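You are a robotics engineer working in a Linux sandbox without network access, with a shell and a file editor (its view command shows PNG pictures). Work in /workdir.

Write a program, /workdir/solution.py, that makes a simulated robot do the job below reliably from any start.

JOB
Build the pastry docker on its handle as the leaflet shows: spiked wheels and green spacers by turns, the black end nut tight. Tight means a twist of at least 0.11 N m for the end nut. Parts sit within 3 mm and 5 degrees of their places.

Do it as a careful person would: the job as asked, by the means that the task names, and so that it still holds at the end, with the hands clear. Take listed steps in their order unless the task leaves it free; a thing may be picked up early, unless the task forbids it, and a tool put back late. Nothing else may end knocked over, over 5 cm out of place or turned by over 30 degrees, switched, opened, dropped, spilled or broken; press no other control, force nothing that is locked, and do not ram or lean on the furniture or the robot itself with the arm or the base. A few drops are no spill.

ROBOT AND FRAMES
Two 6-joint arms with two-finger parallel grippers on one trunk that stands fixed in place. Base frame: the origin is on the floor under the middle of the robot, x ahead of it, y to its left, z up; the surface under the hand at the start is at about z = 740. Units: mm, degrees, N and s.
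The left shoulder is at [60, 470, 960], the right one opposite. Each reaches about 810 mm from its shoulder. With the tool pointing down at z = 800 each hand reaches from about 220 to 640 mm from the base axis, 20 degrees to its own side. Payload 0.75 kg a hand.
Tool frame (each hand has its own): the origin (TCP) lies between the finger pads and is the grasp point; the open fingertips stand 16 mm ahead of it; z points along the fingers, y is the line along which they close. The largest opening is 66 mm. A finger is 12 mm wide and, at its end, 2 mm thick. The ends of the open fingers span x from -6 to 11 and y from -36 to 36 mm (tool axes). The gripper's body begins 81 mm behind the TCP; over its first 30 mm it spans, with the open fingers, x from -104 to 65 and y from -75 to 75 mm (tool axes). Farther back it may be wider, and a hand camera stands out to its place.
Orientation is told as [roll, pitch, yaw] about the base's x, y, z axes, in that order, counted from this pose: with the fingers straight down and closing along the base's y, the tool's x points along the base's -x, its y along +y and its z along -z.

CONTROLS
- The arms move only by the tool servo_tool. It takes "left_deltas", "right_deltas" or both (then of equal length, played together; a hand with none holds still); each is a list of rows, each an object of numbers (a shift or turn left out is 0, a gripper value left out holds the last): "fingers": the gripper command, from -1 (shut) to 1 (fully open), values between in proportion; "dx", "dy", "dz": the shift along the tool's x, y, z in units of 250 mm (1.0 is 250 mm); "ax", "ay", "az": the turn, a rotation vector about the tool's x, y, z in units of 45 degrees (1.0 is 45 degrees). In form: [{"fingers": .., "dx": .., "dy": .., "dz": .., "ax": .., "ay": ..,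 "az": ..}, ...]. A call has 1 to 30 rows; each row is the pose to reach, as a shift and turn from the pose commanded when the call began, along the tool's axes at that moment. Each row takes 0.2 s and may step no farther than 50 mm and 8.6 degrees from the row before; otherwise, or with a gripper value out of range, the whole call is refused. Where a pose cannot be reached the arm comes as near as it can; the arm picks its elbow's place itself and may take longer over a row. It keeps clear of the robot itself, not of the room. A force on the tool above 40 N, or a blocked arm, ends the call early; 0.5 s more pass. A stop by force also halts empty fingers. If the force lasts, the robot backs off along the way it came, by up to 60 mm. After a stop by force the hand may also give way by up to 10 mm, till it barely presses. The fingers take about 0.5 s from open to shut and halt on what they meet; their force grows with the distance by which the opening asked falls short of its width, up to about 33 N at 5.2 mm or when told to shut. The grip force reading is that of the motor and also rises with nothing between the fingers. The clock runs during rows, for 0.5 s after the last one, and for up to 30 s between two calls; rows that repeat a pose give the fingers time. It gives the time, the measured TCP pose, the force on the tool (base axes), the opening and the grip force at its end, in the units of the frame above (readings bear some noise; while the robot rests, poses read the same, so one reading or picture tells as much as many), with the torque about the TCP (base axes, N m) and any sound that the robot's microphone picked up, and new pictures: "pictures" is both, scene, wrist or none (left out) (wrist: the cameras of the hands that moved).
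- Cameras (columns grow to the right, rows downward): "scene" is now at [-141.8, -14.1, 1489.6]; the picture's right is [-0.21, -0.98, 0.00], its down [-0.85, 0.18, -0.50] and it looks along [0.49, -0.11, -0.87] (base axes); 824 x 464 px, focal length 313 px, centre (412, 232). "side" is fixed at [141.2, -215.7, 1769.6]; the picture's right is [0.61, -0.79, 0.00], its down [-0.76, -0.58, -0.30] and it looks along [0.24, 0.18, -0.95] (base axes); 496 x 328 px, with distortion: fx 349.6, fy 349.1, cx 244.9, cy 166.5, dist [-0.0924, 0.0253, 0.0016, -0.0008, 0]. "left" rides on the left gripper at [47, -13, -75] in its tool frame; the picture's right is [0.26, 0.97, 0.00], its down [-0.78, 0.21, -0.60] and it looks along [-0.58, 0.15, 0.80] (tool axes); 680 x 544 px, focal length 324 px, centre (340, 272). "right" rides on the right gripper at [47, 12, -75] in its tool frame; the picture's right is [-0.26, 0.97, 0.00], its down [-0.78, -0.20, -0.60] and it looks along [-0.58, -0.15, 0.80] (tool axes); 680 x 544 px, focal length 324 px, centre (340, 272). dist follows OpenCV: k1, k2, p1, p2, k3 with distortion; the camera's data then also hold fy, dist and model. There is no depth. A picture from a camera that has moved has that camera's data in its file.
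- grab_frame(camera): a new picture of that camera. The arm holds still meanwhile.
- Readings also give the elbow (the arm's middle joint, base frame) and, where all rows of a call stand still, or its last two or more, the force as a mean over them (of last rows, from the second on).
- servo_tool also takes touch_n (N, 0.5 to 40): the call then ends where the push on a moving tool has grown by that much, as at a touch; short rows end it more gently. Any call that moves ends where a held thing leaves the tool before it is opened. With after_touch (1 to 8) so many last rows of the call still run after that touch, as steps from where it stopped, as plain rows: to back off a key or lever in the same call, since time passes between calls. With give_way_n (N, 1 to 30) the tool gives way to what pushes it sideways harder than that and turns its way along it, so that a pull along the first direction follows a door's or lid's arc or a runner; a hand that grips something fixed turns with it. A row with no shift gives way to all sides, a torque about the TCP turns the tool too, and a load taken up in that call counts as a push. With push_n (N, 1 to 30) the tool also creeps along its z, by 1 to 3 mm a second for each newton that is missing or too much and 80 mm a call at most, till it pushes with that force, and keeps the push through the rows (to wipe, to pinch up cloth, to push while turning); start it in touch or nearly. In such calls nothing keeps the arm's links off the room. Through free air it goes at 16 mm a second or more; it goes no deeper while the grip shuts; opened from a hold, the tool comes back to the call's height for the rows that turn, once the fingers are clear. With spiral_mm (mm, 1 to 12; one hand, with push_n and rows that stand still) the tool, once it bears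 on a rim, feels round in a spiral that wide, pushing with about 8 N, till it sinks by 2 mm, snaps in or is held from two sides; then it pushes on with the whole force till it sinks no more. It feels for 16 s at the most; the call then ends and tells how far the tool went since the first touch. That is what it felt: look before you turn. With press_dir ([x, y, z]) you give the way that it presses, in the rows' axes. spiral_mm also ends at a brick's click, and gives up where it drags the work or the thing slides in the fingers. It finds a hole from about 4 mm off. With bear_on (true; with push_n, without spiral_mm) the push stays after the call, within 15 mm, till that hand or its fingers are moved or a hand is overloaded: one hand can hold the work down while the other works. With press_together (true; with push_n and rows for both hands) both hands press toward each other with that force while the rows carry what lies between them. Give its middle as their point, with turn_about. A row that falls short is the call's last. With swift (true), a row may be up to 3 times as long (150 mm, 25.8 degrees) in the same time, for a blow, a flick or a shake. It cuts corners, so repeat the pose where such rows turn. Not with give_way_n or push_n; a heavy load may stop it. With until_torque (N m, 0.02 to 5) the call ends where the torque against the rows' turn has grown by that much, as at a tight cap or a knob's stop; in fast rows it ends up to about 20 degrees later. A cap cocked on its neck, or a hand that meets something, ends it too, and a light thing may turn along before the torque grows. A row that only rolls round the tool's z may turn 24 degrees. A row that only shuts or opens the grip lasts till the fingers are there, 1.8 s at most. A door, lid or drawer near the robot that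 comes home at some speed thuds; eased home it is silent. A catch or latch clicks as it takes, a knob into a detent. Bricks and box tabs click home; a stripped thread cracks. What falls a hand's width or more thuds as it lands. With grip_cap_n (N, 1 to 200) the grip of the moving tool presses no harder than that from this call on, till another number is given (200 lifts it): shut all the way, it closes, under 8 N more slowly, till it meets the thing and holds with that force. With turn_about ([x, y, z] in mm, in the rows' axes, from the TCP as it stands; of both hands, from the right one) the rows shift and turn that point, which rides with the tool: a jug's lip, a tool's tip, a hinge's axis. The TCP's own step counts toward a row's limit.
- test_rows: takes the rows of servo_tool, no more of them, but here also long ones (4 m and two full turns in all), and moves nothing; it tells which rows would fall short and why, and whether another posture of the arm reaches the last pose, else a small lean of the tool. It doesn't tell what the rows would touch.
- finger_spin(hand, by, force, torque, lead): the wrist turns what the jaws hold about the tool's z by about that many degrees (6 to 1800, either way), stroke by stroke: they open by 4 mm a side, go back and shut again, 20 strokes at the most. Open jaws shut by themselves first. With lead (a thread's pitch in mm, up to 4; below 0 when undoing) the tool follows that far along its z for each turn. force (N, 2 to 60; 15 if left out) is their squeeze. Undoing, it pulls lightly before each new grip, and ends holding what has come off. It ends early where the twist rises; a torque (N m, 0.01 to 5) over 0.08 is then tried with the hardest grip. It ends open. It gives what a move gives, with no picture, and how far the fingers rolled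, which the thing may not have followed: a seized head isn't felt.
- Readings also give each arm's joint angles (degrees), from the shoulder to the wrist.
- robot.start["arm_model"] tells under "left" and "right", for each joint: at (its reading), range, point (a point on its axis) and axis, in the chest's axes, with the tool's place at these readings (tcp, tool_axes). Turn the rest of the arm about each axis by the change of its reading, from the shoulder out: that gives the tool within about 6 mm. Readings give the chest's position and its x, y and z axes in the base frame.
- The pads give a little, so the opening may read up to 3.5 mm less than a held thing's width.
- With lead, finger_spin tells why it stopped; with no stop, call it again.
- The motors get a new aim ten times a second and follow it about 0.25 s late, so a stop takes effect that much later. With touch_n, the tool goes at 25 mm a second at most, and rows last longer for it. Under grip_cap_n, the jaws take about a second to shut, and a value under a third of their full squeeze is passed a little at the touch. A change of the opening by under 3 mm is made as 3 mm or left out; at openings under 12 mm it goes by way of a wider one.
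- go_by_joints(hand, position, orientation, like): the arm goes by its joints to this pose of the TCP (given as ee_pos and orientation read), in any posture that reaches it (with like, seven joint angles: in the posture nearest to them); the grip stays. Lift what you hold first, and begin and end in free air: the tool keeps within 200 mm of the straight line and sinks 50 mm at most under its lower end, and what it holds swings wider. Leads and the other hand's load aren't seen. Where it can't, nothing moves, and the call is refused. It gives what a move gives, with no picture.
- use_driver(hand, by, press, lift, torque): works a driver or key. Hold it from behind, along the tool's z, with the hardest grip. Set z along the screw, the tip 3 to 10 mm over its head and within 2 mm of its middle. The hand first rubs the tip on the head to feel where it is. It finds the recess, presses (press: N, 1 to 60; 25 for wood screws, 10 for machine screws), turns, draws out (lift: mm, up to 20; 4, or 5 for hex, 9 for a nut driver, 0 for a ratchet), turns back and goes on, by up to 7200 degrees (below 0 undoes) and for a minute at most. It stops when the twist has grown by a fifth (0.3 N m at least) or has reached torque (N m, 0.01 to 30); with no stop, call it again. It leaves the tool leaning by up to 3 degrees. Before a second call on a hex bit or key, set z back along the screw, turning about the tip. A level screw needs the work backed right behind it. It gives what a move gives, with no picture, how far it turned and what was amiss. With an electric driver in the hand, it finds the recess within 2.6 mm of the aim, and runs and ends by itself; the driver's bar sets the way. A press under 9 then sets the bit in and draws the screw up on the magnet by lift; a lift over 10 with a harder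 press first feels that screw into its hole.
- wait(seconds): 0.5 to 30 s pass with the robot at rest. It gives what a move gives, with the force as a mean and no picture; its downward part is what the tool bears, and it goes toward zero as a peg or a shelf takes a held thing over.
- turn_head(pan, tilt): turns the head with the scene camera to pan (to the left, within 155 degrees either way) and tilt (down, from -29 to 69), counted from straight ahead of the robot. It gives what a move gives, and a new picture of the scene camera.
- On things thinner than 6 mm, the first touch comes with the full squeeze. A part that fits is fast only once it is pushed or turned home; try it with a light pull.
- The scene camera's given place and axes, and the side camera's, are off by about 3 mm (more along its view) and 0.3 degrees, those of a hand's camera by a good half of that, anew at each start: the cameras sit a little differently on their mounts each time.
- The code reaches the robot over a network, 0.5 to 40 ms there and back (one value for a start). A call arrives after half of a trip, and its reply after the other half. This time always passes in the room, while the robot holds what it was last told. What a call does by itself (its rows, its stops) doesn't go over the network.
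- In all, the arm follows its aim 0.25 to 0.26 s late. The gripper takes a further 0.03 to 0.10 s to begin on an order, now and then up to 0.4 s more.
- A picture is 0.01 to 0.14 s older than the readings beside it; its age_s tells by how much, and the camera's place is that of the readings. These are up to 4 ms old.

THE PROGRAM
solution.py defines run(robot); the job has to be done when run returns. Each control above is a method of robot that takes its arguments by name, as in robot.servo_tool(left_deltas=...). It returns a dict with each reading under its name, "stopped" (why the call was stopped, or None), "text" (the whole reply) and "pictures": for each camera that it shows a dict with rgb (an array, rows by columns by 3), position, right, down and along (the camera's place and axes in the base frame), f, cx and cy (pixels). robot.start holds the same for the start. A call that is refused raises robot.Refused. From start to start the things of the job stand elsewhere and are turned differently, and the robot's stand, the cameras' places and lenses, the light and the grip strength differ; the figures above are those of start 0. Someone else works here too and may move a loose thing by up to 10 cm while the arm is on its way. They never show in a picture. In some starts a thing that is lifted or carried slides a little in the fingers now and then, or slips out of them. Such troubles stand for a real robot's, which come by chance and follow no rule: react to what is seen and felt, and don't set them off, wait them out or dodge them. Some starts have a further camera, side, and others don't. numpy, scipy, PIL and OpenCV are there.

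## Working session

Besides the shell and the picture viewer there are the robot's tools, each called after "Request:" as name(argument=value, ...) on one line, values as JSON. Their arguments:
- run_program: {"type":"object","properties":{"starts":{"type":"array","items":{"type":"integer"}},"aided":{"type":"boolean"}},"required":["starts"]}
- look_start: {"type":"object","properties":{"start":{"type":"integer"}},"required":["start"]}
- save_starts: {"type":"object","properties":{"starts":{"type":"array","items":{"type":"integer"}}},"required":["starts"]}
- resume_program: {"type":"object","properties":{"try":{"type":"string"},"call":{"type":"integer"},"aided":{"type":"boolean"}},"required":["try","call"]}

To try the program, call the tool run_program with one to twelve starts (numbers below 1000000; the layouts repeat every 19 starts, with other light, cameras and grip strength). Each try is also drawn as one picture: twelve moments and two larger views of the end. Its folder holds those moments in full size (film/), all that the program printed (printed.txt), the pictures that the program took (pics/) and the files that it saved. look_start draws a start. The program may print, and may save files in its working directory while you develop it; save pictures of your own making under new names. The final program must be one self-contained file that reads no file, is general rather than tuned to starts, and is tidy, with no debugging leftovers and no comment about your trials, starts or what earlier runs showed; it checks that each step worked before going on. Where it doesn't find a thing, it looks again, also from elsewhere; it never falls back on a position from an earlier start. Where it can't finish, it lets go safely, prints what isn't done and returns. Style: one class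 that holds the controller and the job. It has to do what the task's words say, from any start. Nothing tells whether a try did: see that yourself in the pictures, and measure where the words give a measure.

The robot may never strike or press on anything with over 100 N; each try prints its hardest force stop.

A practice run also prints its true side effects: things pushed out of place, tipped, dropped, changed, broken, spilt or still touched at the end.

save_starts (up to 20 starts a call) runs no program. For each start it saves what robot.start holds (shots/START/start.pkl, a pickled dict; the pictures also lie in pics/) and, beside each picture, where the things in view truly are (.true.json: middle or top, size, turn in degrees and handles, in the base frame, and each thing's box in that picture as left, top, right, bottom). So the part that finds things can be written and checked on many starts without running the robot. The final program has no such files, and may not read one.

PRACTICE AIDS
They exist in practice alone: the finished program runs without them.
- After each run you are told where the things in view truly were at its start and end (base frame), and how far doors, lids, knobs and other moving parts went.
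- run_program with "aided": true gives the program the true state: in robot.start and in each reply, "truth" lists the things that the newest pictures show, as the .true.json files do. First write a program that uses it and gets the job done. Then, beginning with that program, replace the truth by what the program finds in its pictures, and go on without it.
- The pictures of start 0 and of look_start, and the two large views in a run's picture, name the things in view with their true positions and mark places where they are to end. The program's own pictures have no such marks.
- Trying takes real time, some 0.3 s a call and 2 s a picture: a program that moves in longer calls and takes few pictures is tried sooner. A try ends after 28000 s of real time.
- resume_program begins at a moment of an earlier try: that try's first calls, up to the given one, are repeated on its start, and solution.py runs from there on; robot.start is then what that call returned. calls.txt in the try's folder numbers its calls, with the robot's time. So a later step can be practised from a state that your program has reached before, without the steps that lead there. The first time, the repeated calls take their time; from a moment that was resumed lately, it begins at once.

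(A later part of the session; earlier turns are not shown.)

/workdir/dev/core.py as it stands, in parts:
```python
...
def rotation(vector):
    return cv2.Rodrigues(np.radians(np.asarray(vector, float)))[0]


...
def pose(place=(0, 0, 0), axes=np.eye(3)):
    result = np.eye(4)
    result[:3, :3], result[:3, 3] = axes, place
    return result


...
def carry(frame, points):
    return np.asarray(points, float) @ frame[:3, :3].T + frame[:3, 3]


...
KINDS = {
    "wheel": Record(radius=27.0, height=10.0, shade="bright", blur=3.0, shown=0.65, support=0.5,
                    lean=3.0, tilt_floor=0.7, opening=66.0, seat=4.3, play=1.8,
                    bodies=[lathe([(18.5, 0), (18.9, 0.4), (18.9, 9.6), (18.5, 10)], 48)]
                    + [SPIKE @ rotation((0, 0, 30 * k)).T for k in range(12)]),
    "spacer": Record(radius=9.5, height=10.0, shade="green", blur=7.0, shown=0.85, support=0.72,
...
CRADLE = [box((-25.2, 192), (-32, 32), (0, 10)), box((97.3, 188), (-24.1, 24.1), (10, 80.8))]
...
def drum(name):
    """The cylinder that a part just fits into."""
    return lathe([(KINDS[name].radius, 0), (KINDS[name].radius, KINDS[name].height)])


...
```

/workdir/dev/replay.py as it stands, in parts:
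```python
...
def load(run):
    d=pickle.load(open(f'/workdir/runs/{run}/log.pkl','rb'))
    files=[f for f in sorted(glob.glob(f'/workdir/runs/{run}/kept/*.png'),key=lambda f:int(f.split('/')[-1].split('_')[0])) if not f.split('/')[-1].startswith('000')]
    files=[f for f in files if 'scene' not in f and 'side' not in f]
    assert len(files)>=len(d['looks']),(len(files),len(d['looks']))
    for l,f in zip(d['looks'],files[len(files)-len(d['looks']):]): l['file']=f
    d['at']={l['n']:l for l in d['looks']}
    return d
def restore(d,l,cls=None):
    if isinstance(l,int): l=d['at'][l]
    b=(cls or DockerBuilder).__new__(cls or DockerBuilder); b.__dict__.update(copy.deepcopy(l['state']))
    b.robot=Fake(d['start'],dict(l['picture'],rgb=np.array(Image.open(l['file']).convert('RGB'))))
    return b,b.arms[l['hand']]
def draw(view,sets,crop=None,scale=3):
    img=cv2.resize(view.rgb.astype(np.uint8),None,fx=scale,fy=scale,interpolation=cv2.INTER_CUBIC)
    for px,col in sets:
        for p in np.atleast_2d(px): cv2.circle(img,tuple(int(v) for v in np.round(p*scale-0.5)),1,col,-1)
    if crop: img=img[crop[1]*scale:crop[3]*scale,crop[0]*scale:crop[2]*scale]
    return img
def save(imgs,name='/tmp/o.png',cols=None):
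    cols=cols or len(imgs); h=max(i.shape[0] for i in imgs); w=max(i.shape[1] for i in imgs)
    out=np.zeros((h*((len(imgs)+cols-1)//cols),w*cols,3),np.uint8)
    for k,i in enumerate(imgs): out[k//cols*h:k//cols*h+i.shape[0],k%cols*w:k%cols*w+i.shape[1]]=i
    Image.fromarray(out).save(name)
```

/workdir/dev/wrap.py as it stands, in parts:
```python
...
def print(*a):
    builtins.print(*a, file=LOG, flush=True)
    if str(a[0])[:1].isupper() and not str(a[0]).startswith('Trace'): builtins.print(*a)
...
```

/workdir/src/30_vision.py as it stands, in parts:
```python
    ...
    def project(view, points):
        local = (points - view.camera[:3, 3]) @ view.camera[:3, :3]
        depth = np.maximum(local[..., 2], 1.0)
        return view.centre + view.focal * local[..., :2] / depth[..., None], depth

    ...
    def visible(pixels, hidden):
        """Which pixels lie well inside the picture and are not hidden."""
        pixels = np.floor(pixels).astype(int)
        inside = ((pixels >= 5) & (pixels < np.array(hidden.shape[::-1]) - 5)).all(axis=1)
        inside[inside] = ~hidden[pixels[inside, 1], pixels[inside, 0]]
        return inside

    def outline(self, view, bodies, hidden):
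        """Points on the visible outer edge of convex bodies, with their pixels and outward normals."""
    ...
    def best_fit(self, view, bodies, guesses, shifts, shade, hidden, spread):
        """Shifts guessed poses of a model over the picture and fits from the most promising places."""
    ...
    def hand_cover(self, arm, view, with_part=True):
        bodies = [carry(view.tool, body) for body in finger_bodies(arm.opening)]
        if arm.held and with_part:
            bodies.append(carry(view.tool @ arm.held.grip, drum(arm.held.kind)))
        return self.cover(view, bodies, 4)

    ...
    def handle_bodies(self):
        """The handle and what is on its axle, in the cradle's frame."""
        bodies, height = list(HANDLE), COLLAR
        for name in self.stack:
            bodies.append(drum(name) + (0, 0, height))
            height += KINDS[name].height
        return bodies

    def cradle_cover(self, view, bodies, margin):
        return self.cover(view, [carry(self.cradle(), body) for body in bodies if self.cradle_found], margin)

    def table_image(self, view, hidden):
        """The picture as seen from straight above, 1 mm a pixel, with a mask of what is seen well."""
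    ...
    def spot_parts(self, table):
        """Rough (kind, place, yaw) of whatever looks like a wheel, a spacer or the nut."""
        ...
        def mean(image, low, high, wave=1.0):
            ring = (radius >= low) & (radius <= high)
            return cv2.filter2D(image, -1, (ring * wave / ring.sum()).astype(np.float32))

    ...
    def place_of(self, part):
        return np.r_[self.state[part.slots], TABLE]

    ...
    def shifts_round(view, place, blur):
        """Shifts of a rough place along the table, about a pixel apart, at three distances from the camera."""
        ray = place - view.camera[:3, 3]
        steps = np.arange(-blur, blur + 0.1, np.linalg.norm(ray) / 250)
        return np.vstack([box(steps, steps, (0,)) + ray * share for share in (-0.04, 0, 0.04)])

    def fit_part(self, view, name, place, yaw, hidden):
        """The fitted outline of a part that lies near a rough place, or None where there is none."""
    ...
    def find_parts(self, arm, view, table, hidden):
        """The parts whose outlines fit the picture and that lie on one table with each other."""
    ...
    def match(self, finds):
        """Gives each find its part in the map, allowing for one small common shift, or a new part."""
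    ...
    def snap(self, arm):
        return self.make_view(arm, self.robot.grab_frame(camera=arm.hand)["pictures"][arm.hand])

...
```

```bash
cd /workdir && cat > dev/t44.py <<'E'
import sys,glob,pickle,numpy as np
sys.path.insert(0,'dev'); from core import *
np.set_printoptions(suppress=True,linewidth=220,precision=0)
NAME={'spiked wheel':'wheel','green spacer':'spacer','end nut':'nut'}
for run in sorted(glob.glob('runs/'+sys.argv[1]+'*')):
    lines=open(run+'/log.txt').read().split('\n')
    for i,l in enumerate(lines):
        if l.startswith('Setback'):
            print(run[5:],l[:70],'||',lines[i-1][:int(sys.argv[2]) if len(sys.argv)>2 else 110])
E
python3 dev/t44.py 02 | cut -c1-230 | head -70
```

```text
023_start20 Setback: the wheel does not go on the axle. || [62 t=80]   move right 8 to [ 371.  -113.3  899. ] miss [-0.5 -1.3 -2.4 -0.3 -0.  -0.3] F [-1.3 -0.8 -5.5] [36
023_start20 Setback: the wheel does not go on the axle. || [119 t=146]   move right 8 to [ 369.8 -114.7  898.6] miss [-0.2 -0.6 -4.4 -0.5  0.  -0.2] F [-0.4 -1.8 -5.3] [
023_start20 Setback: the wheel does not go on the axle. || [176 t=213]   move right 8 to [ 369.9 -114.4  893.9] miss [-0.7 -0.5 -4.7 -0.5  0.3  0.1] F [-2.  -0.7 -5.2] [
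023_start20 Setback: the wheel does not go on the axle. || [233 t=280]   move right 8 to [ 369.4 -114.8  899.2] miss [ 0.6 -1.3 -4.  -0.2 -0.2 -0.3] F [-1.1 -1.1 -5.5] [
023_start20 Setback: the wheel does not go on the axle. || [290 t=348]   move right 8 to [ 369.3 -115.   898.8] miss [ 0.7 -1.7 -3.4 -0.4 -0.1 -0.3] F [-1.4 -1.6 -5.1] [
023_start20 Setback: the wheel and the axle's tip cannot be made out. || [341 t=402]   held False 0.4 [ 4.6 -0.2 18.2] change [0. 0. 0. 0. 0. 0.] opening 49.0
023_start20 Setback: the wheel and the axle's tip cannot be made out. || [400 t=466]   held False 0.46 [ 5.8 -0.1 16.8] change [0. 0. 0. 0. 0. 0.] opening 48.7
023_start20 Setback: the wheel does not go on the axle. || [459 t=535]   move right 8 to [ 369.3 -114.6  899. ] miss [ 0.6 -0.6 -1.5 -0.1  0.  -0.2] F [-1.6 -0.8 -5.4] [
023_start21 Setback: the wheel slipped out of the right hand. || [77 t=90]   move right 1 to [ 379.8 -153.5  884.4] miss [-0.3  1.1  1.7  0.4  0.  -0.1] F [-2.9 -0.8  3. ] [36
023_start21 Setback: the fingers did not close on the nut. || [284 t=339]   fingers right 0 -> 35.9 31.0 F [-4.3 -4.1  0.5] 
023_start21 Setback: the fingers did not close on the nut. || [298 t=356]   fingers right 0 -> 35.7 31.0 F [-3.1 -2.7  2. ] 
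023_start21 Setback: the fingers did not close on the nut. || [316 t=376]   fingers right 0 -> 35.9 31.1 F [1.5 2.  1. ] 
023_start21 Setback: the fingers did not close on the nut. || [329 t=392]   fingers right 0 -> 35.9 30.7 F [4.4 4.7 1.7] 
023_start21 Setback: the fingers did not close on the nut. || [345 t=410]   fingers right 0 -> 35.9 30.7 F [-1.1 -1.3  0.8] 
023_start21 Setback: the fingers did not close on the nut. || [359 t=427]   fingers right 0 -> 35.7 30.9 F [3.3 4.2 0.5] 
023_start21 Setback: the fingers did not close on the nut. || [373 t=443]   fingers right 0 -> 35.7 30.9 F [-7.8 -6.6 -0.3] 
023_start21 Setback: the fingers did not close on the nut. || [389 t=466]   fingers right 0 -> 29.1 30.8 F [ 6.2  5.1 -1.4] 
023_start22 Setback: the wheel is not where it was seen. || [191 t=234] look right at [329.6  30.1 780.7] moved [ 0.8 -1.6  1.1 -0.1  0.4  0.1] cradle True [ 2.9 -3.2 -1.
023_start23 Setback: the wheel slipped out of the right hand. ||   [30] servo_tool {} stopped: stopped in row 5 (right hand): the held thing left the tool; the commanded pose 
023_start23 Setback: the wheel slipped out of the right hand. ||   [46] servo_tool {} stopped: stopped in row 5 (right hand): the held thing left the tool; the commanded pose 
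023_start23 Setback: the wheel is not where it was seen. || [250 t=298] look left at [537.1 -20.8 817.1] moved [0. 0. 0. 0. 0. 0.] cradle False [ 6.9 -2.5  0.8]  map nnw 
023_start23 Setback: the wheel is not where it was seen. || [269 t=326] look left at [541.2 -24.9 829.7] moved [-6.8  6.4 11.6  0.2  1.6 -1.3] cradle True [12.2 -8.3 -0. 
023_start26 Setback: the wheel slipped out of the right hand. ||   [175] servo_tool {} stopped: stopped in row 5 (right hand): the held thing left the tool; the commanded pose
023_start26 Setback: the wheel slipped out of the right hand. ||   [194] servo_tool {} stopped: stopped in row 6 (right hand): the held thing left the tool; the commanded pose
023_start26 Setback: the nut is not where it was seen. || [308 t=374] look right at [ 552.2 -198.6  788.9] moved [-0.   0.2 -0.3 -0.1  0.1  0. ] cradle True [-3.1  5.8 
023_start27 Setback: the wheel does not go on the axle. || [61 t=77]   move right 8 to [ 360.9 -122.5  898.5] miss [-0.2 -1.9 -3.9 -0.2  0.3  0.1] F [-0.7 -0.1 -5.9] [35
023_start27 Setback: the wheel does not go on the axle. || [117 t=142]   move right 8 to [ 360.7 -121.3  898.7] miss [-0.8 -0.7 -4.6 -0.2  0.1  0.2] F [-0.7  0.1 -5.5] [
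023_start27 Setback: the right arm was stopped. ||   [168] servo_tool {} stopped: stopped in row 10 (right hand): the force on the tool passed its limit at 49 N 
023_start27 Setback: the wheel slipped out of the right hand. || [168 t=202] RECOVER
023_start27 Setback: the wheel does not go on the axle. || [216 t=256]   move right 8 to [ 359.5 -126.   899.3] miss [-1.2 -1.9 -2.4 -0.4  0.2  0.3] F [-0.8  0.9 -5.2] [
023_start27 Setback: the fingers do not get down beside the wheel. || [238 t=280] land -> False
023_start27 Setback: the fingers do not get down beside the wheel. || [253 t=297] land -> False
023_start27 Setback: the wheel slipped out of the right hand. ||   [363] servo_tool {} stopped: stopped in row 5 (right hand): the held thing left the tool; the commanded pose
023_start27 Setback: the wheel is not where it was seen. || [378 t=457] look left at [523.6  23.1 781.4] moved [0. 0. 0. 0. 0. 0.] cradle False [4.6 4.4 1.5]  map nssswww
023_start27 Setback: the wheel slipped out of the right hand. ||   [417] servo_tool {} stopped: stopped in row 13 (right hand): the held thing left the tool; the commanded pos
023_start27 Setback: the fingers do not get down beside the wheel. || [561 t=688] land -> False
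023_start27 Setback: the fingers do not get down beside the wheel. || [585 t=719] land -> False
023_start27 Setback: the fingers do not get down beside the wheel. || [610 t=751] land -> False
023_start27 Setback: the fingers do not get down beside the wheel. || [634 t=782] land -> False
023_start27 Setback: the fingers do not get down beside the wheel. || [658 t=814] land -> False
023_start27 Setback: the fingers do not get down beside the wheel. || [684 t=847] land -> False
023_start27 Setback: the fingers did not close on the nut. || [815 t=1003]   fingers right 0 -> 36.7 32.7 F [5.5 6.9 3. ] 
023_start27 Setback: the fingers did not close on the nut. || [829 t=1021]   fingers right 0 -> 36.7 32.4 F [3.5 4.5 3.8] 
023_start27 Setback: the fingers did not close on the nut. || [843 t=1039]   fingers right 0 -> 36.5 33.5 F [7.5 7.4 0. ] 
023_start27 Setback: the fingers did not close on the nut. || [856 t=1055]   fingers right 0 -> 36.5 33.1 F [5.9 6.1 4.4] 
023_start27 Setback: the fingers did not close on the nut. || [869 t=1072]   fingers right 0 -> 36.3 33.5 F [-4.  -4.6  4.2] 
023_start27 Setback: the fingers did not close on the nut. || [883 t=1090]   fingers right 0 -> 36.3 32.9 F [4.6 4.1 5.2] 
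023_start27 Setback: the fingers did not close on the nut. || [899 t=1109]   fingers right 0 -> 35.9 33.5 F [ 7.2  8.8 -0.7] 
023_start27 Setback: the fingers did not close on the nut. || [915 t=1128]   fingers right 0 -> 35.9 33.6 F [6.9 7.3 0.8] 
023_start29 Setback: the spacer is not where it was seen. || [43 t=58] look right at [ 362.  -220.7  815.1] moved [-2.3 -1.7 -1.  -0.3  0.5  0.1] cradle False [27.4  4.2 -
023_start29 Setback: the spacer and the axle's tip cannot be made out. || [109 t=125]   tip [-4.8 -6.8  0. ] False [29. 28.] [([454.0, -123.0, 812.0], 1)]
023_start29 Setback: the spacer and the axle's tip cannot be made out. || [141 t=158]   tip [-4.8 -6.8  0. ] False [27. 26.] [([454.0, -123.0, 812.0], 1)]
023_start29 Setback: the spacer and the axle's tip cannot be made out. || [172 t=190]   tip [-4.8 -6.8  0. ] False [28. 27.] [([454.0, -123.0, 812.0], 1)]
023_start29 Setback: the wheel and the axle's tip cannot be made out. || [258 t=286]   held False 0.41 [ 5.4 -0.3 17.1] change [0. 0. 0. 0. 0. 0.] opening 51.0
023_start29 Setback: the spacer is not on the stack. || [320 t=350] is_on_axle -> False
023_start29 Setback: the spacer is not on the stack. || [351 t=380] is_on_axle -> False
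023_start29 Setback: the spacer and the axle's tip cannot be made out. || [374 t=402]   tip [7.6 1.8 0. ] False [34. 23.] [([453.0, -123.0, 812.0], 1)]
023_start29 Setback: the spacer is not on the stack. || [414 t=441] is_on_axle -> False
023_start29 Setback: the spacer is not on the stack. || [471 t=498] is_on_axle -> False
023_start29 Setback: the spacer is not where it was seen. || [486 t=514] look right at [ 441.4 -301.6  817.5] moved [0. 0. 0. 0. 0. 0.] cradle False [29.6  1.8 -0.6]  map 
023_start29 Setback: the spacer is not where it was seen. || [501 t=533] look right at [ 441.9 -301.1  817.1] moved [0. 0. 0. 0. 0. 0.] cradle False [29.6  1.8 -0.7]  map 
023_start29 Setback: the spacer is not where it was seen. || [526 t=565] look right at [ 439.7 -306.2  817.8] moved [0. 0. 0. 0. 0. 0.] cradle False [29.7  1.8 -0.7]  map 
023_start30 Setback: the wheel is not where it was seen. || [26 t=35] look right at [376.4 -81.3 780.4] moved [-0.3  0.2 -0.4 -0.   0.   0.1] cradle True [ 2.2 -3.  -0.9]
023_start32 Setback: the wheel is not where it was seen. || [216 t=270] look right at [325.7  28.8 781.6] moved [ 0.1  0.6  0.2 -0.   0.  -0.1] cradle True [ 1.9 -4.2  0.
023_start32 Setback: the wheel is not where it was seen. || [235 t=297] look right at [292.4  38.6 816.5] moved [-1.9 -0.   0.5 -0.2  0.1  0.1] cradle True [ 2.6 -4.8  0.
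024_start20 Setback: the wheel slipped out of the right hand. ||   [89] servo_tool {} stopped: stopped in row 5 (right hand): the held thing left the tool; the commanded pose 
024_start20 Setback: the wheel slipped out of the right hand. ||   [212] servo_tool {} stopped: stopped in row 5 (right hand): the held thing left the tool; the commanded pose
024_start20 Setback: the wheel slipped out of the right hand. ||   [232] servo_tool {} stopped: stopped in row 6 (right hand): the held thing left the tool; the commanded pose
024_start21 Setback: the spacer is not where it was seen. || [43 t=53] look right at [ 301.5 -179.8  817.4] moved [-0.9 -6.1  0.6  0.4  1.1 -1.2] cradle True [ 5.1 -2.2 -0
024_start27 Setback: the spacer is not on the stack. || [104 t=124] is_on_axle -> False
```

```bash
cd /workdir && python3 dev/t44.py 024 | cut -c1-230 | head -40; cat > dev/t45.py <<'E'
import sys,glob,pickle,numpy as np
np.set_printoptions(suppress=True,linewidth=220,precision=0)
NAME={'spiked wheel':'wheel','green spacer':'spacer','end nut':'nut'}
# where slips happened and where the thing landed
for run in sorted(glob.glob('runs/'+sys.argv[1]+'*')):
    try: d=pickle.load(open(run+'/log.pkl','rb'))
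    except Exception as e: continue
    L=d['log']
    for i,(n,name,kw,r) in enumerate(L):
        if r.get('stopped') and 'left the tool' in r['stopped']:
            hand='right' if 'right_deltas' in kw else 'left'
            p=np.array(r[hand+'_ee_pos']); p0=np.array(L[i-1][3].get(hand+'_ee_pos',L[i-2][3].get(hand+'_ee_pos')))
            old=[t for l in L[:i] for t in (l[3].get('truth') or []) if t['name'] in NAME]
            nxt=[l for l in L[i+1:] if l[1]=='grab_frame'][:3]
            new=[(NAME[t['name']],t['centre'],t.get('tilt')) for l in nxt for t in l[3].get('truth') or [] if t['name'] in NAME and not any(o['name']==t['name'] and np.linalg.norm(np.array(o['centre'])-t['centre'])<2 for o in old)]
            print(run[5:],n,'t=%.0f'%r['clock'],r['stopped'][8:18],'of',len(kw[hand+'_deltas']),'from',p0,'at',p,'landed',new[:1])
E
python3 dev/t45.py 02 | cut -c1-200 | head -40
```

```text
024_start20 Setback: the wheel slipped out of the right hand. ||   [89] servo_tool {} stopped: stopped in row 5 (right hand): the held thing left the tool; the commanded pose 
024_start20 Setback: the wheel slipped out of the right hand. ||   [212] servo_tool {} stopped: stopped in row 5 (right hand): the held thing left the tool; the commanded pose
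024_start20 Setback: the wheel slipped out of the right hand. ||   [232] servo_tool {} stopped: stopped in row 6 (right hand): the held thing left the tool; the commanded pose
024_start21 Setback: the spacer is not where it was seen. || [43 t=53] look right at [ 301.5 -179.8  817.4] moved [-0.9 -6.1  0.6  0.4  1.1 -1.2] cradle True [ 5.1 -2.2 -0
024_start27 Setback: the spacer is not on the stack. || [104 t=124] is_on_axle -> False
024_start27 Setback: the wheel slipped out of the left hand. ||   [188] servo_tool {} stopped: stopped in row 5 (left hand): the held thing left the tool; the commanded pose 
024_start35 Setback: the wheel is not where it was seen. || [101 t=121] look left at [325.2  68.5 781. ] moved [0. 0. 0. 0. 0. 0.] cradle False [ 1.2 -2.3  0. ]  map nssw
024_start36 Setback: the handle's cradle is not where it was seen. || [22 t=29] look right at [ 373.2 -147.8  899. ] moved [-0.2 -0.3  0.3 -0.   0.1 -0. ] cradle False [ 4.7 -2.5 -
023_start23 30 t=41 in row 5 ( of 5 from [382. -20. 759.] at [378. -23. 791.] landed [('wheel', [374.0, -31.0, 745.0], 0)]
023_start23 46 t=61 in row 5 ( of 5 from [260.  48. 758.] at [260.  46. 791.] landed [('wheel', [259.0, 37.0, 745.0], 0)]
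023_start26 175 t=212 in row 5 ( of 5 from [355.  18. 756.] at [356.  18. 791.] landed [('wheel', [354.0, 6.0, 745.0], 0)]
023_start26 194 t=234 in row 6 ( of 14 from [356.  14. 789.] at [355.  10. 906.] landed [('wheel', [433.0, 15.0, 745.0], 180)]
023_start27 363 t=440 in row 5 ( of 13 from [372.  -2. 791.] at [372.  -3. 896.] landed [('wheel', [422.0, -4.0, 745.0], 0)]
023_start27 417 t=515 in row 13  of 13 from [367.  -2. 787.] at [ 392. -134.  892.] landed [('wheel', [378.0, -200.0, 745.0], 0)]
024_start20 89 t=115 in row 5 ( of 5 from [352.  15. 758.] at [351.  13. 792.] landed [('wheel', [353.0, 13.0, 745.0], 0)]
024_start20 212 t=258 in row 5 ( of 5 from [429.   4. 794.] at [352.  18. 794.] landed [('wheel', [361.0, 8.0, 745.0], 0)]
024_start20 232 t=279 in row 6 ( of 12 from [364.   9. 792.] at [364.   1. 919.] landed [('wheel', [393.0, 10.0, 745.0], 0)]
024_start27 188 t=228 in row 5 ( of 5 from [323. 110. 792.] at [323.  23. 792.] landed [('wheel', [322.0, 45.0, 745.0], 0)]
```

```bash
cd /workdir && cat > dev/t46.py <<'E'
import sys,glob,re,numpy as np
for run in sorted(glob.glob('runs/'+sys.argv[1]+'*')):
    kind=None; out=[]
    for l in open(run+'/log.txt'):
        m=re.match(r'\[(\d+) t=\d+\] PICK (\w+)',l)
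        if m: kind=m[2]; first=True
        m=re.match(r'\[(\d+) t=\d+\]   held (\w+) (\S+) \[(.*?)\] change \[(.*?)\] opening (\S+)',l)
        if m:
            c=np.array(m[5].split(),float)
            if m[2]=='False' or np.linalg.norm(c[:3])>2 or np.linalg.norm(c[3:5])>6: out.append(f"{m[1]}{kind[0]}{'*' if first else ''} {m[2][0]}{m[3]} {np.round(c,0).astype(int).tolist()} {m[6]}")
            first=False
        if 'slipped' in l: out.append('SLIP')
    print(run[5:],' | '.join(out))
E
python3 dev/t46.py 023 | cut -c1-420; python3 dev/t46.py 024 | cut -c1-420; grep -h "left the tool" runs/024_start20/log.txt | cut -c1-700 | head -3
```

```text
023_start19 
023_start20 169w F0.6 [0, 0, 0, 0, 0, 0] 49.1 | 171w T0.6 [0, 0, -5, 3, -5, 3] 49.1 | 179w T0.82 [2, 0, -4, 1, 1, 0] 49.0 | 293w T0.86 [0, 0, 3, -5, 0, 0] 50.9 | 337w F0.44 [0, 0, 0, 0, 0, 0] 49.0 | 339w F0.5 [0, 0, 0, 0, 0, 0] 49.0 | 341w F0.4 [0, 0, 0, 0, 0, 0] 49.0 | 344w F0.47 [0, 0, 0, 0, 0, 0] 49.0 | 396w F0.46 [0, 0, 0, 0, 0, 0] 48.7 | 398w F0.44 [0, 0, 0, 0, 0, 0] 48.7 | 400w F0.46 [0, 0, 0, 0, 0, 0] 48.7 | 4
023_start21 SLIP
023_start22 
023_start23 SLIP | SLIP
023_start24 
023_start25 
023_start26 34w T0.89 [0, 0, -2, -4, 0, 1] 50.9 | SLIP | SLIP
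023_start27 55w T0.88 [1, 0, -1, 0, 12, 0] 51.1 | 64w F0.45 [0, 0, 0, 0, 0, 0] 48.5 | 112w T0.85 [0, 0, -1, 0, 6, 0] 51.3 | SLIP | SLIP | SLIP | 492w* T0.91 [2, 0, -3, 1, 0, 0] 52.8
023_start29 134s* T1.0 [2, 0, 0, 0, 0, 2] 17.4 | 254w F0.43 [0, 0, 0, 0, 0, 0] 51.0 | 256w F0.32 [0, 0, 0, 0, 0, 0] 51.0 | 258w F0.41 [0, 0, 0, 0, 0, 0] 51.0 | 261w F0.31 [0, 0, 0, 0, 0, 0] 51.0 | 439s* T0.97 [1, 0, 2, 0, 0, -2] 16.8 | 456s* T1.0 [0, 0, 2, 0, 0, 0] 16.8
023_start30 207n* T1.0 [0, 0, 2, 0, 0, 0] 23.3
023_start32 69w* T0.78 [0, 0, -2, 0, 1, 0] 51.2
024_start20 SLIP | SLIP | SLIP
024_start21 
024_start27 SLIP | 307n* T1.0 [-1, 0, 2, 0, 0, 0] 23.4
024_start29 50s* T1.0 [-1, 0, 3, 0, 0, 2] 17.2 | 131w* T0.75 [-1, 0, 3, 0, -12, -1] 51.2 | 187w* T0.74 [-1, 0, 3, 0, -9, 0] 51.2
024_start30 161w T0.86 [-1, 0, 2, 0, -11, 0] 51.3
024_start33 241n* T1.0 [0, 0, -2, 0, 0, -1] 24.0
024_start34 
024_start35 270w T0.83 [-1, 0, 3, -1, -16, -1] 51.4
024_start36 238s* T1.0 [0, 0, 2, 0, 0, 0] 18.1
024_start37 87w T0.81 [0, 0, 2, -6, -1, 0] 50.7 | 144w* T0.85 [0, 0, 2, -1, -10, 0] 51.3
  [89] servo_tool {} stopped: stopped in row 5 (right hand): the held thing left the tool; the commanded pose is now the measured one | right joints allow a turn about the tool's z of: [110.0, -230.0] / stopped in row 5 (right hand): the held thing left the tool; the commanded pose is now the measured one
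  [212] servo_tool {} stopped: stopped in row 5 (right hand): the held thing left the tool; the commanded pose is now the measured one | right joints allow a turn about the tool's z of: [110.0, -230.0] / stopped in row 5 (right hand): the held thing left the tool; the commanded pose is now the measured one
  [232] servo_tool {} stopped: stopped in row 6 (right hand): the held thing left the tool; the commanded pose is now the measured one | right joints allow a turn about the tool's z of: [110.0, -230.0] / stopped in row 6 (right hand): the held thing left the tool; the commanded pose is now the measured one
```

```bash
cd /workdir && cat > dev/t47.py <<'E'
import sys,glob,re,numpy as np
for run in sorted(glob.glob('runs/'+sys.argv[1]+'*')):
    out=[]
    for l in open(run+'/log.txt'):
        m=re.match(r'\[(\d+) t=\d+\] PICK (\w+) \[.*?\] (\w+) yaw (\S+) pitch (\S+)',l)
        if m: cur=f"{m[2][0]}{m[3][0]}{m[5]}"
        m=re.match(r'\[(\d+) t=\d+\]   fingers \w+ 0 -> (\S+) (\S+)',l)
        if m and cur: out.append(cur+f":{m[2]}/{float(m[3]):.0f}"); cur=None
        if 'left the tool' in l: out.append('SLIP')
    print(run[5:],' '.join(o for o in out if o[0] in 'wS'))
E
python3 dev/t47.py 023 | cut -c1-320; python3 dev/t47.py 024 | cut -c1-320
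```

```text
023_start19 wr0:51.4/34 wl0:51.1/33 wr0:51.1/33 wl0:50.8/33 wr0:51.1/33 wr-15:52.8/33 wr0:51.4/33 wl-15:52.8/33 wr0:51.4/33
023_start20 wr0:51.3/33 wr0:51.1/33 wr0:51.1/33 wr0:51.1/33 wr0:51.1/33 wr0:51.1/33 wr0:51.1/33 wr0:51.1/33
023_start21 wr0:51.3/31 wr0:51.3/31 wl0:51.3/31 wr0:51.3/32 wl0:51.3/31 wr0:51.3/31 wr-15:52.9/31 wr0:51.0/31
023_start22 wr0:51.4/25 wl0:51.4/25 wr0:50.9/24 wr0:51.4/25 wl0:51.4/25 wl0:51.4/25 wr0:50.9/25 wl-36:52.8/25 wr0:51.4/25
023_start23 wr0:51.3/33 SLIP wr0:51.3/33 SLIP wr0:51.3/33 wr0:51.3/33 wr0:51.0/34 wl0:51.3/33 wr0:51.3/33 wl-42:52.8/33 wr0:51.3/33
023_start24 wr0:51.2/30 wr0:51.2/28 wr0:51.2/30 wl0:51.2/29 wr0:51.2/29 wr-15:52.8/29 wr0:51.2/29
023_start25 wr0:51.5/24 wl0:51.5/24 wr0:51.5/24 wr-15:52.9/24 wr0:51.5/24 wl-15:52.9/24 wr0:51.5/24 wl-36:52.9/24 wr0:51.5/24
023_start26 wr0:51.8/22 wr0:51.5/22 wr0:51.5/22 wl0:51.5/22 wr0:51.5/22 SLIP wr0:51.5/22 SLIP wl-30:53.1/22 wr0:51.5/22 wl-8:53.1/22 wr0:51.5/21
023_start27 wr0:51.3/33 wr0:51.1/33 wr0:51.1/33 wr0:50.9/33 wl0:51.3/33 wr0:51.3/33 wl0:51.3/33 wr0:51.1/33 SLIP wl-8:52.8/34 wr0:51.3/34 SLIP wr0:51.3/33 wl-36:52.8/33 wr0:51.1/33 wr0:51.3/33 wr0:51.1/33
023_start29 wr0:51.2/33 wr0:51.2/33 wl0:51.2/33 wr0:51.2/33 wr0:51.2/33
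023_start30 wr0:51.3/33 wr0:51.3/33 wr0:51.3/33 wl0:51.3/33 wr0:51.3/33
023_start32 wr0:51.2/33 wr0:51.4/33 wr0:51.4/33 wl-22:52.8/33 wr0:51.4/33 wl-15:52.8/33 wr0:51.2/33
024_start20 wr0:51.1/33 wl0:50.9/33 wr0:51.1/32 SLIP wr0:51.1/33 wl0:51.3/33 wr0:51.3/33 wr-15:52.8/33 SLIP wr0:51.1/33 SLIP wr0:51.1/33 wl-22:52.8/33 wr0:51.1/33
024_start21 wr0:51.2/31 wr0:51.3/31 wl0:51.3/31 wr0:51.3/31 wl0:51.3/31 wr0:51.3/31 wr-15:52.9/32 wr0:51.3/31
024_start27 wr0:51.1/33 wr0:51.1/33 wl0:51.3/33 wr0:51.1/33 wl0:51.1/34 SLIP wr0:51.3/33 wl-22:52.8/34 wr0:51.3/33
024_start29 wr0:51.2/33 wr0:51.2/33 wl0:51.2/33 wr0:51.2/33 wl0:51.2/33 wr0:51.2/34 wl-30:52.7/33 wr0:51.2/32
024_start30 wr0:51.3/33 wr0:51.3/33 wr0:51.3/33 wl0:51.0/33 wr0:51.3/33 wr15:52.8/33 wr0:51.3/32
024_start33 wr0:51.5/21 wr0:51.5/20 wr0:51.5/21 wl0:51.5/22 wr0:51.5/21 wl-8:53.0/21 wr0:51.5/21
024_start34 wr0:51.3/26 wr0:51.3/26 wr0:51.3/26 wl0:51.3/26 wr0:51.3/26 wl-22:52.9/26 wr0:51.3/26
024_start35 wr0:51.4/28 wr0:50.9/28 wl-15:53.0/27 wr0:51.4/28 wl0:51.4/28 wr0:51.0/28 wl-30:53.0/28 wr0:51.4/28
024_start36 wr0:51.4/24 wr0:51.4/24 wl0:51.4/24 wr0:51.4/24 wl-15:53.1/24 wr0:51.4/24 wr-15:53.1/24 wr0:51.4/24
024_start37 wr0:51.1/33 wl0:51.3/33 wr0:51.1/33 wl0:50.9/33 wr0:51.3/33 wl0:51.3/33 wr0:51.1/32 wl-36:52.8/33 wr0:51.1/33
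```

```bash
cd /workdir && cat > dev/t48.py <<'E'
import sys,glob,pickle,re,numpy as np
sys.path.insert(0,'dev'); from core import *
np.set_printoptions(suppress=True,linewidth=220,precision=0)
NAME={'spiked wheel':'wheel','green spacer':'spacer','end nut':'nut'}
for run in sorted(glob.glob('runs/'+sys.argv[1]+'*')):
    lines=open(run+'/log.txt').read().split('\n'); d=None
    for i,l in enumerate(lines):
        m=re.match(r'\[(\d+) t=\d+\] PICK (\w+) \[(.*?)\]',l)
        if m: kind,at,n0=m[2],np.array(m[3].split(),float),int(m[1])
        if l.startswith('Setback') and ('not where it was' in l or 'did not close' in l or 'not get down' in l) and 'cradle' not in l:
            d=d or pickle.load(open(run+'/log.pkl','rb')); n=int(re.match(r'\s*\[(\d+)',lines[i-1])[1])
            s=''
            for k in [k for k in d['looks'] if k['n']<=n+12][-6:]:
                c=[t['centre'][:2]-at for t in k['truth'] or [] if NAME.get(t['name'])==kind]
                s+=f" {k['n']}{'*' if k['n']==n else ''}:{min(c,key=np.linalg.norm) if c else None}"
            print(run[5:],l[9:40],n0,s)
E
python3 dev/t48.py 02 | grep -v "start27\|start29\|close on the nut" | cut -c1-220
```

```text
023_start21 the fingers did not close on th 249  277:[-134.  190.] 287:[-135.  187.] 288:[-135.  187.] 290:[-135.  187.] 293:[-135.  187.] 295:[-135.  187.]
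023_start21 the fingers did not close on th 249  293:[-135.  187.] 295:[-135.  187.] 301:[-135.  188.] 302:[-135.  188.] 304:[-135.  188.] 307:[-135.  188.]
023_start21 the fingers did not close on th 249  311:[-135.  188.] 319:[-135.  187.] 320:[-135.  187.] 322:[-135.  187.] 325:[-135.  187.] 328:[-135.  186.]
023_start21 the fingers did not close on th 249  325:[-135.  187.] 328:[-135.  186.] 332:[-135.  187.] 333:[-135.  187.] 335:[-135.  187.] 338:[-135.  187.]
023_start21 the fingers did not close on th 249  338:[-135.  187.] 342:[-135.  187.] 348:[-135.  187.] 349:[-135.  187.] 351:[-135.  187.] 354:[-135.  187.]
023_start21 the fingers did not close on th 249  358:[-135.  187.] 362:[-135.  187.] 363:[-135.  187.] 365:[-135.  187.] 368:[-135.  187.] 371:[-135.  187.]
023_start21 the fingers did not close on th 249  371:[-135.  187.] 376:[-135.  187.] 377:[-135.  187.] 379:[-135.  187.] 382:[-135.  187.] 385:[-135.  187.]
023_start21 the fingers did not close on th 249  377:[-135.  187.] 379:[-135.  187.] 382:[-135.  187.] 385:[-135.  187.] 392:[-135.  190.] 393:[-135.  190.]
023_start22 the wheel is not where it was s 185  191*:[22. 55.] 193:[22. 55.] 194:[22. 55.] 196:[22. 55.] 198:[22. 55.] 202:[22. 55.]
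023_start23 the wheel is not where it was s 246  246:[-6.  0.] 250*:[-6.  0.] 251:[-6.  0.] 253:[-6.  0.] 257:[-6.  0.] 259:[-6.  0.]
023_start23 the wheel is not where it was s 267  267:[-17.  12.] 269*:[-17.  12.] 270:[-17.  12.] 272:[-17.  12.] 276:[-17.  12.] 278:[-17.  12.]
023_start26 the nut is not where it was see 303  310:[-0. -8.] 311:[-0. -8.] 314:[-0. -8.] 316:[-0. -8.] 318:[-0. -8.] 320:[-0. -8.]
023_start30 the wheel is not where it was s 22  28:[28. 75.] 29:[28. 75.] 31:[28. 75.] 33:[28. 75.] 35:[28. 75.] 38:[28. 75.]
023_start32 the wheel is not where it was s 210  216*:[-70.   3.] 218:[-70.   3.] 219:[-70.   3.] 221:[-70.   3.] 223:[-70.   3.] 227:[-70.   3.]
023_start32 the wheel is not where it was s 231  237:[-36.  -5.] 238:[-36.  -5.] 240:[-36.  -5.] 242:[-36.  -5.] 244:[-36.  -5.] 246:[-36.  -5.]
024_start21 the spacer is not where it was  41  45:[-0.  7.] 46:[-0.  7.] 48:[-0.  7.] 50:[-0.  7.] 52:[-0.  7.] 55:[-0.  7.]
024_start35 the wheel is not where it was s 95  99:[-2.  2.] 101*:[15. 70.] 102:[15. 70.] 104:[15. 70.] 108:[15. 70.] 110:[15. 70.]
```

```bash
cd /workdir && sed -n '/^\[40 /,/^\[47 /p' runs/024_start21/log.txt | cut -c1-260; grep -n "^\[24[6-9] \|^\[25[0-9] \|^\[26[0-9] \|^\[27[0-9] " runs/023_start23/log.txt | grep "look\|PICK" | cut -c1-220;  grep -n "^\[30[0-9] \|^\[31[0-9] " runs/023_start26/log.txt | grep "look\|PICK" | cut -c1-220
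```

```text
[40 t=51]   move right 7 to [ 376.7 -148.8  900. ] miss [-0.8 -1.  -2.2 -0.3 -0.1 -0.1] F [-0.5 -2.4 -5.5] 
[40 t=51] IS_ON_AXLE
[41 t=51]   stack wheel True [0.0, 1.0, 0.88, 2.78, 1.17, 4.21]
[41 t=51] is_on_axle -> True
[41 t=51] PICK spacer [ 298.1 -173.9] right yaw -15 pitch 0 cost 2
[42 t=53]   move right 5 to [ 302.3 -175.   817. ] miss [ 0.1  1.3 -0.2  0.3 -0.3  0. ] F [ 5.5  6.5 -2.3] 
[43 t=53] look right at [ 301.5 -179.8  817.4] moved [-0.9 -6.1  0.6  0.4  1.1 -1.2] cradle True [ 5.1 -2.2 -0.1]  s[ 3 -4] s[ 4 -4] map nsssswwww 0.4s
Setback: the spacer is not where it was seen.
[43 t=53] RECOVER
[44 t=56]   move right 7 to [ 301.5 -179.8  915. ] miss [-0.5 -1.9 -1.7 -0.3  0.2 -0.2] F [ 0.  -0.8 -5.4] 
[45 t=56] look right at [ 301.  -180.6  915.3] moved [ 0.   1.1  1.9  0.  -0.1  0.1] cradle True [ 5.4 -1.8 -0.1]  s[ 4 -3] s[ 6 -4] s[ 4 -1] n[ 8 -8] map nsssswwww 0.5s
[46 t=56] look left at [272.3 340.3 982.3] moved [0. 0. 0. 0. 0. 0.] cradle False [ 5.4 -1.8 -0.1]  map nsssswwww 0.4s
[46 t=56] IS_ON_AXLE
[47 t=59]   move right 5 to [ 375.7 -149.   904.2] miss [-1.2 -0.2 -1.2 -0.2  0.4  0.2] F [-7.6 -6.9 -0.4] 
312:[246 t=290] PICK wheel [536.5 -21. ] left yaw -21 pitch -42 cost 72
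316:[250 t=298] look left at [537.1 -20.8 817.1] moved [0. 0. 0. 0. 0. 0.] cradle False [ 6.9 -2.5  0.8]  map nnw 0.5s
319:[251 t=298] look right at [ 270.5 -340.8  981.8] moved [-1.4 -2.3  2.8 -0.1  0.1  0.1] cradle True [ 7.2 -2.3  0.8]  map nn 0.4s
321:[253 t=301] look left at [536.8 -24.7 911.1] moved [-0.9 -1.4 -1.3 -0.6  0.3  0.1] cradle False [ 6.9 -2.   0.9]  n[292 404] n[301 323] map nnnn 0.5s
334:[263 t=317] look left at [ 300.3  182.4 1006.6] moved [ 7.  -6.9 18.5 -2.9 -3.5 -0.2] cradle False [ 7.2 -2.8  0.8]  n[304 321] map nnn 0.5s
336:[265 t=320] look left at [401.9 129.9 950.1] moved [0. 0. 0. 0. 0. 0.] cradle False [ 7.2 -2.8  0.8]  map nnn 0.4s
338:[267 t=322] look left at [316.7  62.4 936.6] moved [  2.4   4.1 -22.8   2.8   2.   -0. ] cradle False [ 8.2 -3.9  0.6]  w[ 17 -11] map nnnw 0.4s
339:[267 t=322] PICK wheel [548.2 -32.5] left yaw -50 pitch -36 cost 87
341:[269 t=326] look left at [541.2 -24.9 829.7] moved [-6.8  6.4 11.6  0.2  1.6 -1.3] cradle True [12.2 -8.3 -0. ]  map nnnw 0.5s
344:[270 t=326] look right at [ 273.7 -345.5  982.9] moved [-0.6 -1.6  1.7 -0.1 -0.   0.1] cradle True [12.6 -8.2 -0. ]  map nnn 0.4s
346:[272 t=328] look left at [539.9 -22.7 914.6] moved [0. 0. 0. 0. 0. 0.] cradle False [12.6 -8.2 -0. ]  map nnn 0.4s
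385:[303 t=366] PICK nut [ 556.1 -194.6] right yaw 90 pitch -22 cost 66
387:[305 t=371] look right at [ 555.2 -197.2  820.8] moved [-0.1  0.9  1.9  0.4  0.4 -0.2] cradle True [-3.   5.7  0.4]  n[-2  5] map n 0.4s
390:[308 t=374] look right at [ 552.2 -198.6  788.9] moved [-0.   0.2 -0.3 -0.1  0.1  0. ] cradle True [-3.1  5.8  0.4]  map n 0.5s
394:[310 t=377] look right at [ 550.9 -200.1  912.6] moved [ 0.4 -1.   0.6  0.2  0.1  0. ] cradle True [-2.9  5.8  0.4]  map  0.4s
395:[311 t=377] look left at [271.5 339.8 978.2] moved [0. 0. 0. 0. 0. 0.] cradle False [-2.9  5.8  0.4]  map  0.4s
403:[318 t=386] look right at [ 293.3 -341.4  989. ] moved [0. 0. 0. 0. 0. 0.] cradle False   map  0.5s
```

```bash
cd /workdir && cat > dev/t49.py <<'E'
from replay import *
# why is a part not found: run n
d=load(sys.argv[1]); imgs=[]
for n in map(int,sys.argv[2:]):
    b,arm=restore(d,n); view=b.snap(arm); hand=b.hand_cover(arm,view)
    hidden=hand|b.cradle_cover(view,CRADLE+b.handle_bodies(),2); table=b.table_image(view,hidden); sets=[]
    for name,place,yaw in b.spot_parts(table):
        kind=KINDS[name]; distance=np.linalg.norm(place-view.camera[:3,3])
        f=b.best_fit(view,kind.bodies,[pose(place,rotation((0,0,yaw)))],b.shifts_round(view,place,kind.blur),kind.shade,hidden,(0.04*distance,)*3+(kind.lean,kind.lean,5))
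        ok=b.fit_part(view,name,place,yaw,hidden)
        print(n,name,place[:2],'dist %.0f'%distance,f and ('sup %.2f'%f.support,f.pose[:3,3],f.pose[:2,2],'shown %.2f'%b.visible(b.project(view,carry(f.pose,drum(name)))[0],hidden).mean()),bool(ok))
        if f: sets.append((b.outline(view,[carry(f.pose,x) for x in kind.bodies],hidden)[1],(0,255,0) if ok else (255,0,0)))
    print(' kept',[(f.kind,f.place.round()) for f in b.find_parts(arm,view,table,hidden)])
    print(' map',[(p.kind[0],b.place_of(p)[:2].round().tolist()) for p in b.parts])
    view.rgb[hidden]*=0.6; imgs.append(draw(view,sets,scale=1))
save(imgs,cols=min(3,len(imgs)))
E
python3 dev/t49.py 024_start21 43 | cut -c1-250
```

```text
43 spacer [ 304. -163.] dist 160 ('sup 0.70', array([ 306.48, -163.44,  732.61]), array([-0.,  0.]), 'shown 1.00') False
43 spacer [ 361. -245.] dist 207 ('sup 1.00', array([ 358.54, -242.78,  742.49]), array([-0., -0.]), 'shown 1.00') True
43 spacer [ 408. -248.] dist 235 ('sup 1.00', array([ 405.15, -245.95,  743.58]), array([-0.,  0.]), 'shown 1.00') True
 kept [('spacer', array([ 359., -245.])), ('spacer', array([ 408., -249.]))]
 map [('w', [453.0, 61.0]), ('w', [312.0, 82.0]), ('w', [506.0, -47.0]), ('s', [298.0, -174.0]), ('s', [402.0, -362.0]), ('n', [508.0, -343.0]), ('s', [403.0, -259.0]), ('w', [295.0, -41.0]), ('s', [355.0, -255.0])]
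```

View /tmp/o.png

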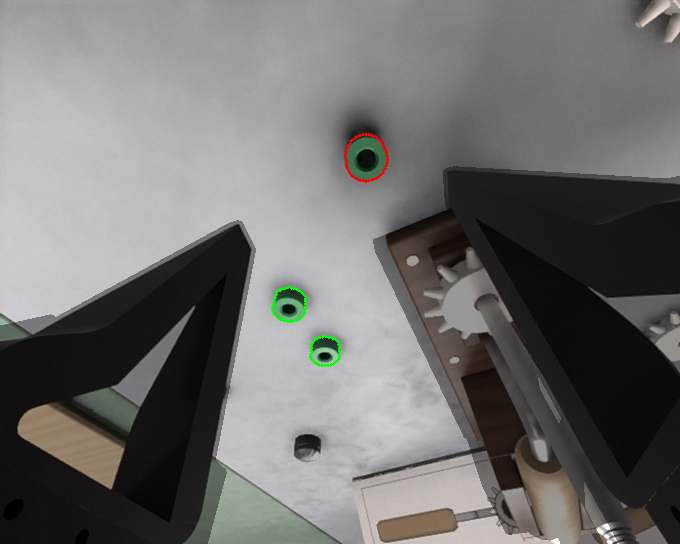

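```bash
cd /workdir && cat dev/t34.py; cat dev/t35.py; du -sh runs; df -h /workdir | tail -1
```

```text
from replay import *
import collections, multiprocessing
def true_cradle(T):
    for t in T or []:
        if t['name']=='docker handle':
            a=np.radians(t['yaw']+90); return np.r_[np.array(t['centre'][:2])-83.6*np.array([np.cos(a),np.sin(a)]),t['yaw']+90]
def one(run):
    d=load(run); rows=[]; text=[]
    looked={int(l.split()[0][1:]) for l in open(f'runs/{run}/log.txt') if '] look ' in l}
    for l in d['looks']:
        if l['n'] not in looked or l['n']>LIMIT.get(run,1e9): continue
        b,arm=restore(d,l); t0=time.process_time(); tool=b.tool(arm); v=b.look(arm); dt=time.process_time()-t0
        T=[t for t in l['truth'] if t['name'] in NAME and t['centre'][2]<749.5 and t['tilt']<5]
        if arm.held: T=[t for t in T if np.linalg.norm(t['centre']-b.tool(arm)[:3,3])>30]
        gaps=[b.place_of(p)[:2]-t['centre'][:2] for p in v.parts for t in T if NAME[t['name']]==p.kind]
        gaps=[g for g in gaps if np.linalg.norm(g)<22]
        c=true_cradle(l['truth'])
        off=np.median(gaps,0) if gaps else (b.state[12:14]-c[:2] if b.cradle_found and c is not None else np.zeros(2))
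        hid=b.hand_cover(arm,v)|b.cradle_cover(v,CRADLE+b.handle_bodies(),2); tab=b.table_image(v,hid)
        for t in T:
            k=NAME[t['name']]; p=np.r_[t['centre'][:2]+off,TABLE]; i,j=np.round(p-tab.points[0,0])[:2].astype(int); r=int(KINDS[k].radius)+4
            if not (r<=i<tab.seen.shape[0]-r and r<=j<tab.seen.shape[1]-r and tab.seen[i-r:i+r,j-r:j+r].mean()>0.97): continue
            e=min([np.linalg.norm(b.place_of(q)-p) for q in v.parts if q.kind==k]+[99]); dist=np.linalg.norm(p-v.camera[:3,3])
            rows.append((k,dist,e))
            if e>8 and dist<SHOW: text.append(f"{run} {l['n']} miss {k} {p[:2]} d={dist:.0f}")
        for q in v.parts:
            if min([np.linalg.norm(b.place_of(q)[:2]-off-t['centre'][:2]) for t in T if NAME[t['name']]==q.kind]+[99])>12:
                rows.append(('false '+q.kind,0,0))
                if not (b.cradle_found and carry(inverse(b.cradle()),b.place_of(q))[0]>235): text.append(f"{run} {l['n']} false {q.kind} {b.place_of(q)[:2]}")
        rows.append(('time',0,dt))
    return rows,text
LIMIT={'015_start2':260,'015_start3':260,'015_start5':260}; SHOW=260
if __name__=='__main__':
    cv2.setNumThreads(1)
    with multiprocessing.Pool(2) as p: out=p.map(one,sys.argv[1].split(','))
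    rows=[r for o in out for r in o[0]]
    print('\n'.join(t for o in out for t in o[1]))
    for k in ('wheel','spacer','nut'):
        print(k,[f"{sum(r[2]<8 for r in rows if r[0]==k and a<=r[1]<c)}/{sum(1 for r in rows if r[0]==k and a<=r[1]<c)}" for a,c in ((0,135),(135,200),(200,300),(300,400),(400,900))],'false',sum(r[0]=='false '+k for r in rows))
    print('time',np.mean([r[2] for r in rows if r[0]=='time']))
from replay import *
imgs=[]; D={}
for item in sys.argv[2:]:
    run,n,x,y=item.split(':'); d=D.setdefault(run,None) or load(run); D[run]=d
    b,arm=restore(d,int(n)); v=b.snap(arm); hid=b.hand_cover(arm,v)|b.cradle_cover(v,CRADLE+b.handle_bodies(),2); t=b.table_image(v,hid)
    p=np.array([float(x),float(y),TABLE]); sets=[]; msg=''
    for name,place,yaw in b.spot_parts(t):
        if name!=sys.argv[1] or np.linalg.norm(place-p)>20: continue
        kind=KINDS[name]; distance=np.linalg.norm(place-v.camera[:3,3])
        f=b.fit_part(v,name,place,yaw,hid) if hasattr(b,'fit_part') else b.fit(v,kind.bodies,pose(place,rotation((0,0,yaw))),kind.shade,hid,(0.05*distance,)*3+(3,3,5),(2+int(900/distance),3,2,2))
        msg+=f"{place[:2]} {f and (round(float(f.support),2),f.count,f.pose[:3,3]-place)}"
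        if f: sets.append((b.outline(v,[carry(f.pose,x) for x in kind.bodies],hid)[1],(255,0,0)))
    print(item,msg)
    c=np.clip(b.project(v,p+(0,0,6))[0].astype(int),50,(630,494))
    imgs.append(draw(v,sets,(c[0]-50,c[1]-50,c[0]+50,c[1]+50),3))
save(imgs,cols=5)
1.2G	runs
/dev/vda        252G  2.8G   79G   4% /
```

```bash
cd /workdir && R=$(ls runs | grep ^024 | tr '\n' ',' | sed 's/,$//'); time python3 dev/t34.py $R 2>&1 | cut -c1-160 | tail -60
```

```text
024_start21 43 miss spacer [ 300.76 -174.56] d=158
wheel ['81/81', '112/112', '34/34', '73/73', '12/13'] false 0
spacer ['42/42', '58/59', '54/54', '95/98', '12/14'] false 0
nut ['10/10', '23/23', '13/13', '21/21', '12/14'] false 0
time 0.46955237100434777
real	2m28.016s
user	4m3.377s
sys	0m4.810s
```

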